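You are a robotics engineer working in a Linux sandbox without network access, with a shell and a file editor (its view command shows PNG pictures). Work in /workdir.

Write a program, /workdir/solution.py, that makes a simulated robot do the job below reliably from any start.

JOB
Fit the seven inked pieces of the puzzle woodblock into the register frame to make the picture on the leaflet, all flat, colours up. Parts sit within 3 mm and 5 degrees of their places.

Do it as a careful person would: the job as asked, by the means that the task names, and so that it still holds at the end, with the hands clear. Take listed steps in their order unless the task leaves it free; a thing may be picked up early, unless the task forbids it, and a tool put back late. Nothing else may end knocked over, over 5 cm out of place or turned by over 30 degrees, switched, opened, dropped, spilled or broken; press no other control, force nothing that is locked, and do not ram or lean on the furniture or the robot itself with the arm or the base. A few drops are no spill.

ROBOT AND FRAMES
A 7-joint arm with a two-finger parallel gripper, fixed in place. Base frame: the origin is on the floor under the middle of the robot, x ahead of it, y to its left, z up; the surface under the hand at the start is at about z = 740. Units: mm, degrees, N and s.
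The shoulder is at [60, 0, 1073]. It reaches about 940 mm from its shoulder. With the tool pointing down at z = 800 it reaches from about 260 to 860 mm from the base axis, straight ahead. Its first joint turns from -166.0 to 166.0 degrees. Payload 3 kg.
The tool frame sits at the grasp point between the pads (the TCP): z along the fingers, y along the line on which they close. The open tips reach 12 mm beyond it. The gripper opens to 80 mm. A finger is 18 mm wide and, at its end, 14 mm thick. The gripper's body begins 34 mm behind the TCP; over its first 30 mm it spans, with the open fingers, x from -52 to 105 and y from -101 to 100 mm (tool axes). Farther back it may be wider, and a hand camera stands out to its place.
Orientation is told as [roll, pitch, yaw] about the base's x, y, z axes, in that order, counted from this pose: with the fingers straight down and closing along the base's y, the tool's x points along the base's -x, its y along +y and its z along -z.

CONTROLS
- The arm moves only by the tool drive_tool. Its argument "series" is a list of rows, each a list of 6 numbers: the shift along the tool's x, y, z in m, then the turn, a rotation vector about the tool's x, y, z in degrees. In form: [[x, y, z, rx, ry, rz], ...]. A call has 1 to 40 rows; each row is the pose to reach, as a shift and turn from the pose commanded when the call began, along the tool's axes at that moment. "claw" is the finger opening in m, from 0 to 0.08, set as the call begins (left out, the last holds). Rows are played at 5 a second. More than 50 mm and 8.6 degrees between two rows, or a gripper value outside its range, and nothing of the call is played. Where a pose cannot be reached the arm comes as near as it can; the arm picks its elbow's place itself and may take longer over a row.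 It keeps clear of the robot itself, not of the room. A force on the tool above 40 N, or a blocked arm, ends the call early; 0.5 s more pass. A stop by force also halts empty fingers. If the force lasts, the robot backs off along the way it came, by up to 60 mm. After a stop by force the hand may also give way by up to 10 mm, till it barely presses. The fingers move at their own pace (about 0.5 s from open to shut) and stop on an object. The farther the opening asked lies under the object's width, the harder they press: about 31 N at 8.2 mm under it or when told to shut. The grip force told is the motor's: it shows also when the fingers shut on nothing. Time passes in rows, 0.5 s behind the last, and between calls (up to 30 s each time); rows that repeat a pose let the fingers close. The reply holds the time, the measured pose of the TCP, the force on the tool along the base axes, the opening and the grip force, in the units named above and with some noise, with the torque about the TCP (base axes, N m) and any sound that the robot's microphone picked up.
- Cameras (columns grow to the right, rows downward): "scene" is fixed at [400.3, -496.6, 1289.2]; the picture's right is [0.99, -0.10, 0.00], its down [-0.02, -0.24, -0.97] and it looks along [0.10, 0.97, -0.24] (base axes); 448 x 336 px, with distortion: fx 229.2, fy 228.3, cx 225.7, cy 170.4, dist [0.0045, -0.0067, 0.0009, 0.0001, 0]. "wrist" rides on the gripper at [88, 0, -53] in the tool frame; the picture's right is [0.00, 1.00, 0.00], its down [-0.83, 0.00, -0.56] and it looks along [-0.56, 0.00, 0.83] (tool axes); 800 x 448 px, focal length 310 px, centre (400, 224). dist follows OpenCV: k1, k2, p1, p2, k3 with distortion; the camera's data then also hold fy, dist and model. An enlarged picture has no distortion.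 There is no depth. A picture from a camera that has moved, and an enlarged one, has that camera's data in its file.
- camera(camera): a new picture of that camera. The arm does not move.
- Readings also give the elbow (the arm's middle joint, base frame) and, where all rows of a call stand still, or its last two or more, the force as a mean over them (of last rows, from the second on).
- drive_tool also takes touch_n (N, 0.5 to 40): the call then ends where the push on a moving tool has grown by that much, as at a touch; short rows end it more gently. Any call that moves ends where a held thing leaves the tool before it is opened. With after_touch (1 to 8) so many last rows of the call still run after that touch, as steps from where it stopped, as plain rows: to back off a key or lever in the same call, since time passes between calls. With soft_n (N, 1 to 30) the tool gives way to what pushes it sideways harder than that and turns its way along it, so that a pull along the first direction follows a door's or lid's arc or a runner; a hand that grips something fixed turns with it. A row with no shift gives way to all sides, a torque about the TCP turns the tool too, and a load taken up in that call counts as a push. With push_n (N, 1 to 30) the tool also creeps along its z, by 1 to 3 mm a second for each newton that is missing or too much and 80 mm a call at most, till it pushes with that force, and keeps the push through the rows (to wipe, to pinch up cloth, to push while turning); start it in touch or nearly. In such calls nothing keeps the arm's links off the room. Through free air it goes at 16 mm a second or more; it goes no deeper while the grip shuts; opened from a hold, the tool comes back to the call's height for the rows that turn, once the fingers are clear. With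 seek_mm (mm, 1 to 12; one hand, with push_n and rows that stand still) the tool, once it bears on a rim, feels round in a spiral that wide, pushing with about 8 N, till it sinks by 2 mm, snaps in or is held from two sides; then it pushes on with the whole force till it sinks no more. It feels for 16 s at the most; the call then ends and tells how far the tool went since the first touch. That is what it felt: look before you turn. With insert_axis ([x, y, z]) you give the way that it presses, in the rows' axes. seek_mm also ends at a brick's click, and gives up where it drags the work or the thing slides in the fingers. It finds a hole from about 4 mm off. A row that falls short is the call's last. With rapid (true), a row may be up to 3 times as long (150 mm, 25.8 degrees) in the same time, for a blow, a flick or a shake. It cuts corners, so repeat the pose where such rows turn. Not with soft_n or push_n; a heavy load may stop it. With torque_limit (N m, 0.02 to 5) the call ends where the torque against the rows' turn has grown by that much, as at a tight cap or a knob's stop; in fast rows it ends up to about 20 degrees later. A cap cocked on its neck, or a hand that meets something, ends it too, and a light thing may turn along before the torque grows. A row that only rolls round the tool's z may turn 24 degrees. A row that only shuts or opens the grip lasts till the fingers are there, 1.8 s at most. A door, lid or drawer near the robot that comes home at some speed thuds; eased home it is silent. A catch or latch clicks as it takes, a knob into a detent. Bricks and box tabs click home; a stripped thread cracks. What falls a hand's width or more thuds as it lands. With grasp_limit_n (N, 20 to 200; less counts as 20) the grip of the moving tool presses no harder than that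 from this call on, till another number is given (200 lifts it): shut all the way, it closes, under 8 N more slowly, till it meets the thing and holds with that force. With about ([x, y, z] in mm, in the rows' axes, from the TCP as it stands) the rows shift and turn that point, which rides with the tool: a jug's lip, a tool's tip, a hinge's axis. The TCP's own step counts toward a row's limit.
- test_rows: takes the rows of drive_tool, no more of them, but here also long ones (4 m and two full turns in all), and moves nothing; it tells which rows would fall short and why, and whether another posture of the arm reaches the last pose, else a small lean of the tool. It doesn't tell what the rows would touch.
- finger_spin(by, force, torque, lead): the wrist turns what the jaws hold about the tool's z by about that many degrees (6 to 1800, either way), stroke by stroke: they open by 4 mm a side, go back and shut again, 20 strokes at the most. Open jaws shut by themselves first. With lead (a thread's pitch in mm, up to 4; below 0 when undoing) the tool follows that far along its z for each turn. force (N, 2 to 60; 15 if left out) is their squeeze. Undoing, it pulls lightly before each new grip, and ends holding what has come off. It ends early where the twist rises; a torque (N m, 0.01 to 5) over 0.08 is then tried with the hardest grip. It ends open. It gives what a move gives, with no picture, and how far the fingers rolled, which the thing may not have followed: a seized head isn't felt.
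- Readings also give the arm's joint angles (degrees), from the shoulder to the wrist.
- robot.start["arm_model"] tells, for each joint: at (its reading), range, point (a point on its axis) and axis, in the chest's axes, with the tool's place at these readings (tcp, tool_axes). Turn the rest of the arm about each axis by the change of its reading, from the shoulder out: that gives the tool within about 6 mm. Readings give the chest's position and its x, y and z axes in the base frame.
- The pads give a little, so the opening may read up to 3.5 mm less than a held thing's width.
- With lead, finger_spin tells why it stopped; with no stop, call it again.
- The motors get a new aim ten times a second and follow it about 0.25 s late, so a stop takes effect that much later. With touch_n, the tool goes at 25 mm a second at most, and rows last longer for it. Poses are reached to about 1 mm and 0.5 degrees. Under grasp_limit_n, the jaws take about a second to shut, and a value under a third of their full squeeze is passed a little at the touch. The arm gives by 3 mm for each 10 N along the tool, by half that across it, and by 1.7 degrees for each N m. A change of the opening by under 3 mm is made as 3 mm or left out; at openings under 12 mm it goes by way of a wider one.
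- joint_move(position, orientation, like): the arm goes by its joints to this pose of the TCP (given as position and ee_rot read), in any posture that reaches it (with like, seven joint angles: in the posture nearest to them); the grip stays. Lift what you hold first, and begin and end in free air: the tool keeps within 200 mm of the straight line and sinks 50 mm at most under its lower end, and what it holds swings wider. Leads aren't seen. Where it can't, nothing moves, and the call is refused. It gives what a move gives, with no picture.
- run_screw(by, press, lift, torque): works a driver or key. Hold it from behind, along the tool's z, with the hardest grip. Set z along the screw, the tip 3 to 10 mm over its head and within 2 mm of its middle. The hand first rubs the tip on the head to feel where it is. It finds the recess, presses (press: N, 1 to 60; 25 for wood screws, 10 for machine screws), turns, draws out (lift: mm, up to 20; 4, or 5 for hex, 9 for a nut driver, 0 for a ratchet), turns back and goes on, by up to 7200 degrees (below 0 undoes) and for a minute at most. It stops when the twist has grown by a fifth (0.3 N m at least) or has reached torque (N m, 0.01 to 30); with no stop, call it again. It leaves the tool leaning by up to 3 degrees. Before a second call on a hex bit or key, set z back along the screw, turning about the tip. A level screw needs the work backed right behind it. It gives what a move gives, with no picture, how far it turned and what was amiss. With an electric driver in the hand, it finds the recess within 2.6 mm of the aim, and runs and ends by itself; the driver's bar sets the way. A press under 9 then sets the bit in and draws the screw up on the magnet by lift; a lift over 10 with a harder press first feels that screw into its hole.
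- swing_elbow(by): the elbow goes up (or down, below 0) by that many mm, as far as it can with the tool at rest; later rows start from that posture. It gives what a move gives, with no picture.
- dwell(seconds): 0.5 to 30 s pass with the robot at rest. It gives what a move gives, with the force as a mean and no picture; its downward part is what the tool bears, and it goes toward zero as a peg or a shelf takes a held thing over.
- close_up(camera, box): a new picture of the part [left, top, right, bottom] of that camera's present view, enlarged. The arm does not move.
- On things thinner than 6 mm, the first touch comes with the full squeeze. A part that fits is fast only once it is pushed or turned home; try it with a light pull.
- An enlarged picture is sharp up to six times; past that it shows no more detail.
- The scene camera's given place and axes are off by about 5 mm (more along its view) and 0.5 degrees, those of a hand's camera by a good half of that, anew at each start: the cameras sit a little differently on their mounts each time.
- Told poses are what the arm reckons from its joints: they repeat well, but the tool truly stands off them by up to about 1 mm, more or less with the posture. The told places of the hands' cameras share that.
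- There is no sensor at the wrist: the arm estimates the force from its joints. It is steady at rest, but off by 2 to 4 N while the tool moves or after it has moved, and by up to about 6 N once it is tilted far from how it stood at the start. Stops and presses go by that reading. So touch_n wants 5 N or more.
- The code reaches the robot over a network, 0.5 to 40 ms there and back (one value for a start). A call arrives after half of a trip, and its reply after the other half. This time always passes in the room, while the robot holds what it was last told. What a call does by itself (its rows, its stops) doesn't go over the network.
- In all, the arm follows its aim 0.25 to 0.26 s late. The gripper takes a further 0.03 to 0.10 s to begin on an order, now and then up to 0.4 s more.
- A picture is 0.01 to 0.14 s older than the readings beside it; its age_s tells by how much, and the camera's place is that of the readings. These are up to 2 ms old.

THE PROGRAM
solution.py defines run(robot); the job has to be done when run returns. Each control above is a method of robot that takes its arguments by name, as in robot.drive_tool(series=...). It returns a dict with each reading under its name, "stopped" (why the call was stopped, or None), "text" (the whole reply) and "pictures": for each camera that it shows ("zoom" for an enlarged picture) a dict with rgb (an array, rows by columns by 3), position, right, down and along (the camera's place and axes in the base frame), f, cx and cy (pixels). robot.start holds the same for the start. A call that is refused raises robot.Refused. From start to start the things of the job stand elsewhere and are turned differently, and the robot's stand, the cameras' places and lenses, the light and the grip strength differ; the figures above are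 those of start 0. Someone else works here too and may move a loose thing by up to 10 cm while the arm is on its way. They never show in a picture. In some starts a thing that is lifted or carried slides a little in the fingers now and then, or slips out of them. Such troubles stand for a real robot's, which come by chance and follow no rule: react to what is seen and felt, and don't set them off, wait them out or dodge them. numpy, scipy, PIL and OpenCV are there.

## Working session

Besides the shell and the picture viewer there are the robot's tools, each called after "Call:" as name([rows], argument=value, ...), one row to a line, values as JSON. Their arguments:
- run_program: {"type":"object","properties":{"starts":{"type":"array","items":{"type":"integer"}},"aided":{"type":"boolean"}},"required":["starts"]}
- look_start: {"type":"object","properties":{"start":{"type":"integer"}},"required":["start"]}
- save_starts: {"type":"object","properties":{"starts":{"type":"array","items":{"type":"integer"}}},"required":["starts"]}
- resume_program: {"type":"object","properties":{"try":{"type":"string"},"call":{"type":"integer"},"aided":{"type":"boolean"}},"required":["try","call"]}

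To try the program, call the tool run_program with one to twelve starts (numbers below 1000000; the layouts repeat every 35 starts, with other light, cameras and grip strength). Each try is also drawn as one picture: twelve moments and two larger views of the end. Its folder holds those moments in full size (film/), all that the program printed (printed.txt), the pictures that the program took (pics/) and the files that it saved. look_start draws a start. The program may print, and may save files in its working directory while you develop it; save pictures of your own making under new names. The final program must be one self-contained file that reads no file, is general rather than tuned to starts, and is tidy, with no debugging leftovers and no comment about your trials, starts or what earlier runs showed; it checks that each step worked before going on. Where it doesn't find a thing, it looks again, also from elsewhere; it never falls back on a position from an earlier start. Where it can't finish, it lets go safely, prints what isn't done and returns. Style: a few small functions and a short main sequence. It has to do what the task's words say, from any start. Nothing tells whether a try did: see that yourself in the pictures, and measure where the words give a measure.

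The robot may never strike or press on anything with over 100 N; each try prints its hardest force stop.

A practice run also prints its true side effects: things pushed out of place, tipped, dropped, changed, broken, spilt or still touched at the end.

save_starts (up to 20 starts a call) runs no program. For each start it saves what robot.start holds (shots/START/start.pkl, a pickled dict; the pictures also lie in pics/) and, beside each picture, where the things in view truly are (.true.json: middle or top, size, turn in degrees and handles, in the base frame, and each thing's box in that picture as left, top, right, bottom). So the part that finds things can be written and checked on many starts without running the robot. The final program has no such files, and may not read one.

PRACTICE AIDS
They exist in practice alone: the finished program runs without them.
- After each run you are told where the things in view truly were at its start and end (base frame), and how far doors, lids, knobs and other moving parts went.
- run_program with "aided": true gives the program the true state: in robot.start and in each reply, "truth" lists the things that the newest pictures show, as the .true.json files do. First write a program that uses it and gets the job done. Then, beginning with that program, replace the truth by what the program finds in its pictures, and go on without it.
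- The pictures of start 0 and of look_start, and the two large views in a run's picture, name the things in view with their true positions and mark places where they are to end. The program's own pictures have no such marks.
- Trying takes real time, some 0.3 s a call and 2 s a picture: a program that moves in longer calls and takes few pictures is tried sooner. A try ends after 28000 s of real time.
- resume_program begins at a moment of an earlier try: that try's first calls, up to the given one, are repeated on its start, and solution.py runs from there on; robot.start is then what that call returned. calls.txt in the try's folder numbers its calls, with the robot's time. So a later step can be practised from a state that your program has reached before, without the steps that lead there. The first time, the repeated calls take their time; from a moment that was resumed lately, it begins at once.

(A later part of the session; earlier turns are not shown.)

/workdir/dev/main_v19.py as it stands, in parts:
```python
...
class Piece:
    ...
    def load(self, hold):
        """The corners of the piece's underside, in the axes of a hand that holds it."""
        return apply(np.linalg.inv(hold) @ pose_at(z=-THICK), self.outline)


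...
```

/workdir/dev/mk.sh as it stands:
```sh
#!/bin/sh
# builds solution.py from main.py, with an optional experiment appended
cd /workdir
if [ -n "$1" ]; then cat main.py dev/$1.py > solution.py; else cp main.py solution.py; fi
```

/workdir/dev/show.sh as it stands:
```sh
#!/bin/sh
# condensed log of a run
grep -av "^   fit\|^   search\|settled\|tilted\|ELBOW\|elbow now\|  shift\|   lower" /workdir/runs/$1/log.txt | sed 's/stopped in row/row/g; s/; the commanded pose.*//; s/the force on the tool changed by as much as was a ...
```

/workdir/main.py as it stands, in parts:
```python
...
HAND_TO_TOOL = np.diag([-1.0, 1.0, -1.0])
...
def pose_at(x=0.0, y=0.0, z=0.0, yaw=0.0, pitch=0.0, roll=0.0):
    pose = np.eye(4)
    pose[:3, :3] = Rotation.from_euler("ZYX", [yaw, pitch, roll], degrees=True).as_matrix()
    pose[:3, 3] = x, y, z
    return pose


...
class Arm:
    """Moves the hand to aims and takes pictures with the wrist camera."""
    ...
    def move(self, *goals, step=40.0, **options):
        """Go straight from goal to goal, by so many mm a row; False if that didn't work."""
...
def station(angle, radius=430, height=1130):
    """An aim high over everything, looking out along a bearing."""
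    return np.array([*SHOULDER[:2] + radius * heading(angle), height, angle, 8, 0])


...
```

View /workdir/runs/020_start6/film.png

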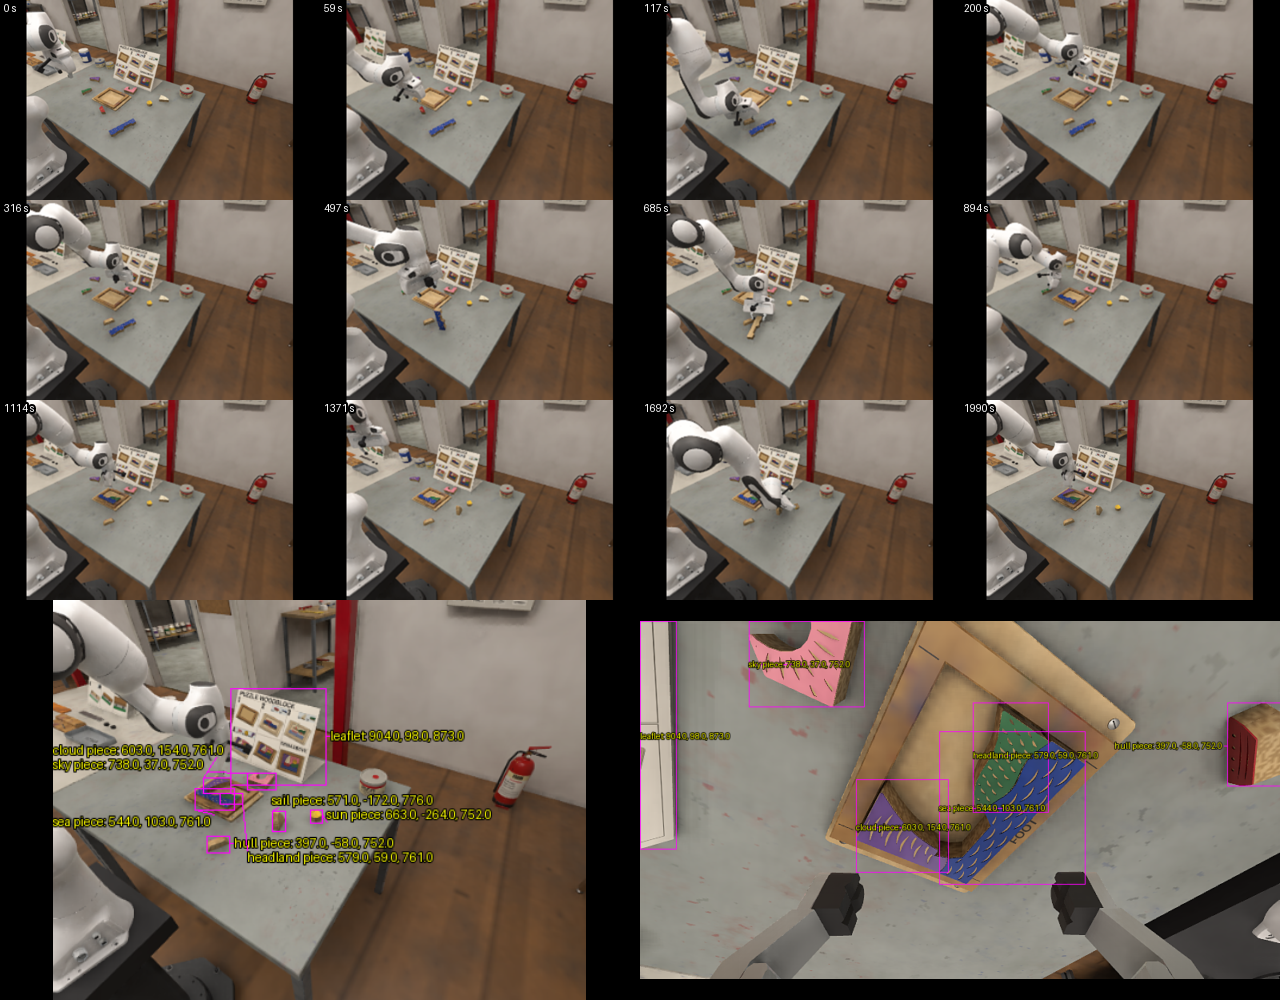

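```bash
cd /workdir && dev/show.sh 020_start6 170 | sed -n 60,102p;  dev/show.sh 020_start6 170 | sed -n 131,166p; cat runs/020_start6/printed.txt | tail -30
```

```text
  take sea True 36.2 36.3 27.8 [0.5 -0.4 0.6 -0.1 0.1 -0.3]
  NA [333.8 -147.2 792.1 -22.2 -33.0 0] [11.1 -3.7 193.2 7.6 12.2 -0.2] None [-2.6 0.5 0.1] 
  NA [399.3 -171.8 885.6 22.6 42.0 0] [0.3 -0.2 1.0 -0.2 -0.1 0.2] row 6: TOUCH
EXP located sea up 0 [396.2 -170 818.8 -113.4 89.7 44.2] 572.9
  fetch sea up 0 -> -0.9 [398.8 -170.5 885.8 22.2 42.0 -0.2] -> [332.5 -157.2 780.1 22.5 -33.0 -0.2] 36.3
  take sea True 36.2 36.3 27.9 [0 0.1 0.1 0 0 0]
EXP located sea up -1.0 [390.9 -123.5 739.9 22.9 0 179.9] 602.9
EXP done sea
LOCATED sea [390.8 -123.7 739.8 22.9 0 180]  t 606.4
  fetch sea up -1.0 -> 0 [442.0 -105.4 760.9 22.9 42.0 0] -> [390.1 -133.7 880.8 67.9 -48.0 0] 39.2
  NA [442.0 -105.4 760.9 22.9 42.0 0] [3.9 1.4 5.8 -0.1 -0.1 0] row 10: TOUCH
  take sea False 49.0 39.2 0 [0 0 0 0 0 0]
LOCATED sea [390.6 -123.6 739.9 23.0 0 180]  t 627.4
  fetch sea up -1.0 -> 0 [446.2 -103.4 761.0 23.0 42.0 0] -> [389.9 -133.6 885.6 68.0 -48.0 0] 39.2
  NA [446.2 -103.4 761.0 23.0 42.0 0] [2.4 0.7 2.3 0.3 0 0.3] row 10: TOUCH
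  take sea False 49.0 39.2 0.2 [0 0 0 0 0 0]
LOCATED sea [391.0 -123.8 739.9 23.0 0 179.9]  t 650.7
  fetch sea up -1.0 -> 0 [437.7 -107.4 761.0 23.0 42.0 0] -> [390.3 -133.8 875.9 68.0 -48.0 0] 39.2
  NA [437.7 -107.4 761.0 23.0 42.0 0] [5.6 2.9 7.0 0.1 0 0] row 10: TOUCH
  take sea False 49.0 39.2 0 [0 0 0 0 0 0]
LOCATED sea [390.3 -123.8 739.7 22.9 0 -180]  t 673.7
  fetch sea up -1.0 -> 0 [432.4 -108.9 760.8 22.9 42.0 0] -> [389.3 -133.6 871.1 67.9 -48.0 0] 38.4
  NA [432.4 -108.9 760.8 22.9 42.0 0] [7.6 2.7 8.1 0 -0.1 -0.1] row 11: TOUCH
  take sea False 48.0 38.4 0 [0 0 0 0 0 0]
LOCATED sea [390.4 -123.8 739.6 22.9 0 -180]  t 692.9
  fetch sea up -1.0 -> 0 [427.8 -110.2 760.7 22.9 42.0 0] -> [388.7 -133.4 866.2 67.9 -48.0 0] 37.2
  NA [427.8 -110.2 760.7 22.9 42.0 0] [8.6 3.4 11.1 0 0 0.1] row 10: TOUCH
  take sea False 47.0 37.2 0 [0 0 0 0 0 0]
LOCATED sea [390.4 -123.7 739.7 22.9 0 -180]  t 711.1
  fetch sea up -1.0 -> -0.2 [367.4 -129.2 760.8 22.9 -25.0 0] -> [391.8 -118.9 843.9 22.9 50 0] 25.2
  take sea True 25.0 25.2 27.5 [-0.2 0.6 0.4 0 0.1 0]
LOCATED sea [320.5 -139.1 739.8 14.1 0 -179.9]  t 741.2
  fetch sea up -1.0 -> 0 [383.3 -126.6 760.9 14.1 42.0 0] -> [357.9 -154.6 890.5 59.1 -48.0 0] 39.2
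  take sea True 39.0 39.2 27.9 [0.1 0.5 0.5 0.1 0 -0.2]
  NA [357.9 -154.6 890.5 59.1 -48.0 0] [0.3 0.4 1.0 0 0.2 -0.1] row 6: TOUCH
LOCATED sea [366.2 -134.1 826.6 -114.2 -89.6 -6.1]  t 793.8
  fetch sea up 0 -> 1.0 [367.4 -137.4 871.2 -120.3 -42.0 0] -> [402.2 -143.3 762.4 -75.4 48.0 0] 38.4
  take sea True 38.2 38.4 27.8 [0.2 0.1 0 -0.3 0 0.3]
  NA [402.2 -143.3 762.4 -75.4 48.0 0] [0.5 -0.6 2.7 0.2 0.4 0] row 6: TOUCH
LOCATED sea [386.7 -103.6 778.8 -76.3 10.1 9.4]  t 829.1
  take sea True 34.2 34.1 28.3 [0.2 -0.3 0 0 -0.1 0]
  hold [30.7 0.8 3.9 179.1 0 0.1]
LOCATED sea [543.2 98.7 771.9 -90.7 0 0]  t 875.4
EXP located sail up 1.0 [768.4 -249.7 763.5 -164.9 0 0] 1141.8
  fetch sail up 1.0 -> 1.0 [766.0 -258.3 761.5 15.0 0 0] -> [728.3 -245.0 761.1 15.0 0 0] 71.1
  take sail True 70.7 71.1 28.2 [0.3 -0.2 0.2 0 0 -0.1]
EXP located sail up 1.0 [730.5 -236.3 763.6 -165.6 0 0] 1160
  fetch sail up 1.0 -> 0.2 [732.5 -236.4 761.6 104.3 -25.0 0] -> [569.8 -170.5 773.0 104.2 50 0] 46.4
  take sail True 46.1 46.4 28.8 [0.1 -0.2 -0.2 0 -0.2 0]
EXP done sail
EXP located sky up 1.0 [728.3 32.8 763.3 93.8 0 0] 1407.2
EXP done sky
LOCATED sky [728.3 32.8 763.3 93.8 0 0]  t 1413.0
EXP located sun up 1.0 [672.9 -186.9 763.5 45.4 0 0] 1420.1
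  fetch sun up 1.0 -> 0.2 [674.0 -187.7 761.5 -35.5 -25.0 0] -> [674.5 -196.3 764.4 -80.5 50 0] 40.7
  take sun True 40.2 40.7 27.9 [1.0 0 -0.4 0 -0.1 0.1]
EXP located sun up 0 [673.6 -205.5 755.2 7.1 7.0 90.3] 1454.3
  fetch sun up 0 -> 0 [673.7 -203.5 755.6 -82.8 0 -7.0] -> [675.1 -215.0 757.2 -82.8 -0.3 -7.0] 40.9
  take sun True 40 40.9 28.4 [0.1 -0.2 1.1 0 -0.1 0.2]
EXP located sun up 0 [675.5 -217.3 755.7 7.4 7.8 90.5] 1489.5
  fetch sun up 0 -> -0.9 [674.0 -215.5 765.2 -85.9 -24.7 7.8] -> [677.8 -228.7 769.9 -74.2 49.4 10.9] 40.6
  NA [674.0 -215.5 765.2 -85.9 -24.7 7.8] [-4.3 10.7 24.5 0.2 0 -0.1] row 4: TOUCH
  take sun False 51.0 40.6 0 [0 0 0 0 0 0]
EXP located sun up 0 [675.6 -217.1 755.5 7.3 6.9 90.5] 1518.1
  fetch sun up 0 -> -0.9 [676.8 -215.1 765.0 -79.4 -24.8 -7.6] -> [676.6 -228.7 769.7 -90.8 49.5 -10.7] 40.6
  take sun True 40 40.6 27.7 [0.2 -0.3 -0.6 -0.2 0.1 0.2]
EXP located sun up 0.8 [655.5 -246.4 764.0 48.1 7.0 32.3] 1550.8
  fetch sun up 0.8 -> -0.3 [649.2 -239.8 767.4 -38.6 -24.8 -7.7] -> [657.2 -258.3 769.8 -95.1 49.4 -10.8] 40.6
  moved? 0
EXP done sun
LOCATED sun [645.0 -241.9 782.4 160.8 -32.9 -10.9]  t 1561.2
  moved? 0
LOCATED sun [644.6 -241.7 782.4 168.9 -31.6 -14.9]  t 1572.5
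  moved? 0
LOCATED sun [644.2 -241.3 783.1 161.7 -32.7 -12.4]  t 1593.2
  moved? 0
LOCATED sun [655.8 -247.3 760 57.1 -7.9 -90.5]  t 1608.0
  fetch sun up 0 -> 0.9 [657.5 -248.4 761.4 -32.4 -25.0 -1.1] -> [655.7 -246.1 765.7 -79.1 49.9 -1.6] 40.7
  NA [641.9 -237.5 802.2 -32.4 -25.0 -1.1] [0.2 0.6 3.8 0 0.5 -0.1] row 11: FORCE 40 N 
['hull', 'sail', 'sky', 'sun']
```

```bash
cd /workdir && python3 -c "
import pickle,numpy as np,glob
s=pickle.load(open(sorted(glob.glob('shots/*/start.pkl'))[0],'rb'))
m=s['arm_model']
print(type(m), m.keys() if hasattr(m,'keys') else '')
print(m)
"; cat dev/tools.py; cat dev/t2.py; cat dev/t3.py; ls runs/020_start6/pics | head; ls runs/020_start6/pics | wc -l; head -c 600 runs/020_start6/calls.txt
```

```text
<class 'dict'> dict_keys(['at', 'range', 'point', 'axis', 'slides', 'tcp', 'tool_axes'])
{'at': [73.38, -28.55, 13.59, 151.08, 7.7, 57.03, 81.17], 'range': [[-164.0, 164.0], [-99.0, 99.0], [-164.0, 164.0], [6.0, 174.0], [-164.0, 164.0], [-33.0, 179.0], [-209.0, 119.0]], 'point': [[60.0, 0.0, 0.0], [60.0, 0.0, 0.0], [16.8, -144.7, 277.6], [18.4, -71.7, 315.9], [63.8, 292.3, 175.5], [63.8, 292.3, 175.5], [77.3, 379.3, 68.5]], 'axis': [[0.0, 0.0, 1.0], [-0.9582, 0.286, 0.0], [-0.1367, -0.458, 0.8784], [-0.9904, 0.0802, -0.1123], [0.1288, 0.829, -0.5443], [-0.9881, 0.1536, 0.0001], [-0.0001, 0.0, -1.0]], 'slides': [False, False, False, False, False, False, False], 'tcp': [77.3, 379.3, -31.5], 'tool_axes': [[-1.0, 0.0001, 0.0001], [0.0001, 1.0, 0.0], [-0.0001, 0.0, -1.0]]}
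import sys,json,pickle,glob; sys.path.insert(0,'/workdir')
import main
from main import *
from PIL import Image
np.set_printoptions(suppress=True,linewidth=200)
def load_pic(path):
    d=json.load(open(path.replace('.png','.json'))); d['rgb']=np.array(Image.open(path).convert('RGB')); return d
def view_of(path,mount,opening=80):
    p=load_pic(path)
    told=np.eye(4); told[:3]=np.column_stack([p[k] for k in ("right","down","along","position")])
    return View(p,told@np.linalg.inv(CAMERA),opening,mount)
import sys; sys.path.insert(0,'/workdir/dev')
from far import *
import time,re
class R: start=dict(position=[77,379,1041],ee_rot=[0,0,0])
def job_of(s):
    f=sorted(glob.glob(f'/workdir/runs/*_start{s}/log.txt'))
    L=[l for g in f for l in open(g) if l.startswith('FRAME')][-1]
    a,b=[eval(x) for x in re.findall(r'\[.*?\]',L)]
    j=Job(R()); T=truth(s); j.frame=pose_at(*a); j.leaflet=pose_at(*b)
    for p in j.pieces: p.pose=pose_of(p,T[p.name+' piece'])
    corners=np.vstack([apply(j.frame,rectangle(*PLATE)),*[p.rim() for p in j.pieces]])[:,:2]
    j.area=cv2.convexHull(corners.astype(np.float32))[:,0].astype(float)
    return j
if __name__=='__main__':
  for s in map(int,sys.argv[1:]):
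    j=job_of(s)
    for p in j.pieces:
        if not j.grip_options(p,p.pose):
            t=time.time(); pl=j.fetch_plan(p)
            print(s,p.name,None if pl is None else (numbers_of(pl[0]).round(),round(pl[1]),(numbers_of(pl[2])-numbers_of(p.pose)).round(),j.can_slide(p,pl[2])),round(time.time()-t,1))
        p.pose=j.place_of(p)
import sys; sys.path.insert(0,'/workdir/dev')
from t2 import *
for n in PUZZLE:
    p=Piece(n); pose=p.grounded(BACK)
    t=time.time(); T=p.turns(pose); print(n,len(T),round(time.time()-t,1))
    for hold,w,after in T[:3]:
        print('   ',numbers_of(hold)[:3].round(),round(w),aim_of(pose@hold)[[2,4]].round(),aim_of(after@hold)[[2,4]].round(),'up',after[2,2].round(2),'drop',(apply(after,p.corners)[:,2].min()-TABLE).round(),'h',(apply(after,p.corners)[:,2].max()-TABLE).round())
    if T:
        hold,w,after=T[0]; a=pose@hold; b=after@hold
        ang=90*np.sign(aim_of(b)[4]-aim_of(a)[4]); st=p.grounded(a@pose_at(pitch=ang)@np.linalg.inv(hold))
        T=p.turns(st); print('  then',len(T))
        for hold,w,after in T[:2]:
            print('   ',numbers_of(hold)[:3].round(),round(w),aim_of(st@hold)[[2,4]].round(),aim_of(after@hold)[[2,4]].round(),'up',after[2,2].round(2),'drop',(apply(after,p.corners)[:,2].min()-TABLE).round())
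000_scene.json
000_scene.png
000_wrist.json
000_wrist.png
003_wrist.json
003_wrist.png
007_wrist.json
007_wrist.png
011_wrist.json
011_wrist.png
408
1 1.2 s drive_tool
2 4.4 s drive_tool
3 4.4 s camera
4 5.4 s drive_tool
5 7.5 s drive_tool
6 7.5 s camera
7 8.5 s drive_tool
8 10.4 s drive_tool
9 10.5 s camera
10 11.4 s drive_tool
11 13.4 s drive_tool
12 13.4 s camera
13 14.4 s drive_tool
14 16.3 s drive_tool
15 16.3 s camera
16 17.3 s drive_tool
17 19.2 s drive_tool
18 19.3 s camera
19 21.6 s drive_tool
20 26.0 s drive_tool
21 26.0 s close_up
22 28.1 s swing_elbow
23 31.1 s drive_tool
24 31.1 s close_up
25 34.9 s drive_tool
26 35.0 s close_up
27 41.0 s drive_tool
28 41.0 s close_up
29 44.8 s drive_tool
30 44.8 s close_up
31 59.0 s drive_too
```

```bash
cd /workdir && cat > dev/exp_rows.py <<'E'


def rows_for(start, aims):
    origin = np.linalg.inv(pose_at(*start))
    steps = [origin @ pose_at(*aim) for aim in aims]
    return np.array([[*HAND_TO_TOOL @ step[:3, 3] / 1000,
             *HAND_TO_TOOL @ Rotation.from_matrix(step[:3, :3]).as_rotvec(degrees=True)] for step in steps]).tolist()


def run(robot):
    import time
    arm = Arm(robot)
    arm.move(station(40), station(0), np.array([450, -100, 950, 0, 0, 0.]))
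    A = np.array
    for goals in ([A([399.3, -171.8, 885.6, 22.6, 42, 0]), A([333.8, -147.2, 792.1, -22.2, -33, 0])],
                  [A([399.3, -171.8, 885.6, 22.6, 42, 0]), A([332.5, -157.2, 780.1, 22.5, -33, 0])],
                  [A([500, 0, 800, -91, -42, 0])], [A([900, 0, 800, 0, 0, 0])], [A([600, 0, 800, 0, 0, 0])]):
        aims = [arm.aim]
        for g in goals:
            aims += list(np.linspace(aims[-1], g, 5)[1:])
        t = time.time()
        r = robot.test_rows(series=rows_for(arm.aim, aims[1:]))
        print({k: v for k, v in r.items() if k != "pictures"}, time.time() - t)
E
dev/mk.sh exp_rows
```

```text
(no output)
```

Call:
run_program(starts=[6])

```text
start 6: the program ran to its end; ended at 5 s after 6 calls; force stops 0; side effects: none; picture: runs/021_start6/film.png
truly, at the start (base frame, mm): sea piece middle [407.0, -171.0, 752.0], turned 158.0 degrees; hull piece middle [448.0, 54.0, 752.0], turned -115.0 degrees; sail piece middle [773.0, -257.0, 752.0], turned -165.0 degrees; headland piece middle [543.0, 331.0, 752.0], turned 152.0 degrees; sun piece middle [673.0, -187.0, 752.0], turned 45.0 degrees; sky piece middle [738.0, 37.0, 752.0], turned 94.0 degrees; cloud piece middle [689.0, 418.0, 752.0], turned -143.0 degrees
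truly, at the end (base frame, mm): sea piece middle [407.0, -171.0, 752.0], turned 158.0 degrees; hull piece middle [448.0, 54.0, 752.0], turned -115.0 degrees; sail piece middle [773.0, -257.0, 752.0], turned -165.0 degrees; headland piece middle [543.0, 331.0, 752.0], turned 152.0 degrees; sun piece middle [673.0, -187.0, 752.0], turned 45.0 degrees; sky piece middle [738.0, 37.0, 752.0], turned 94.0 degrees; cloud piece middle [689.0, 418.0, 752.0], turned -143.0 degrees
{'stopped': None, 'text': 'would fall short: row 8 (row 8: joint 4, 6 at its end (1 is at the shoulder); short by 20.0 mm and 14.0 degrees; another posture of the arm reaches the last pose)', 'would fall short': 'row 8 (row 8: joint 4, 6 at its end (1 is at the shoulder); short by 20.0 mm and 14.0 degrees; another posture of the arm reaches the last pose)'} 0.20309734344482422
{'stopped': None, 'text': 'every row is in reach', 'every row is in reach': ''} 0.0691382884979248
{'stopped': None, 'text': 'every row is in reach', 'every row is in reach': ''} 0.24977588653564453
{'stopped': None, 'text': 'would fall short: row 4 (row 4: joint 1 at its end (1 is at the shoulder); short by 39.0 mm and 0.0 degrees; no clear posture reaches the last pose from here)', 'would fall short': 'row 4 (row 4: joint 1 at its end (1 is at the shoulder); short by 39.0 mm and 0.0 degrees; no clear posture reaches the last pose from here)'} 0.2675027847290039
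{'stopped': None, 'text': 'every row is in reach', 'every row is in reach': ''} 0.0645134449005127
```

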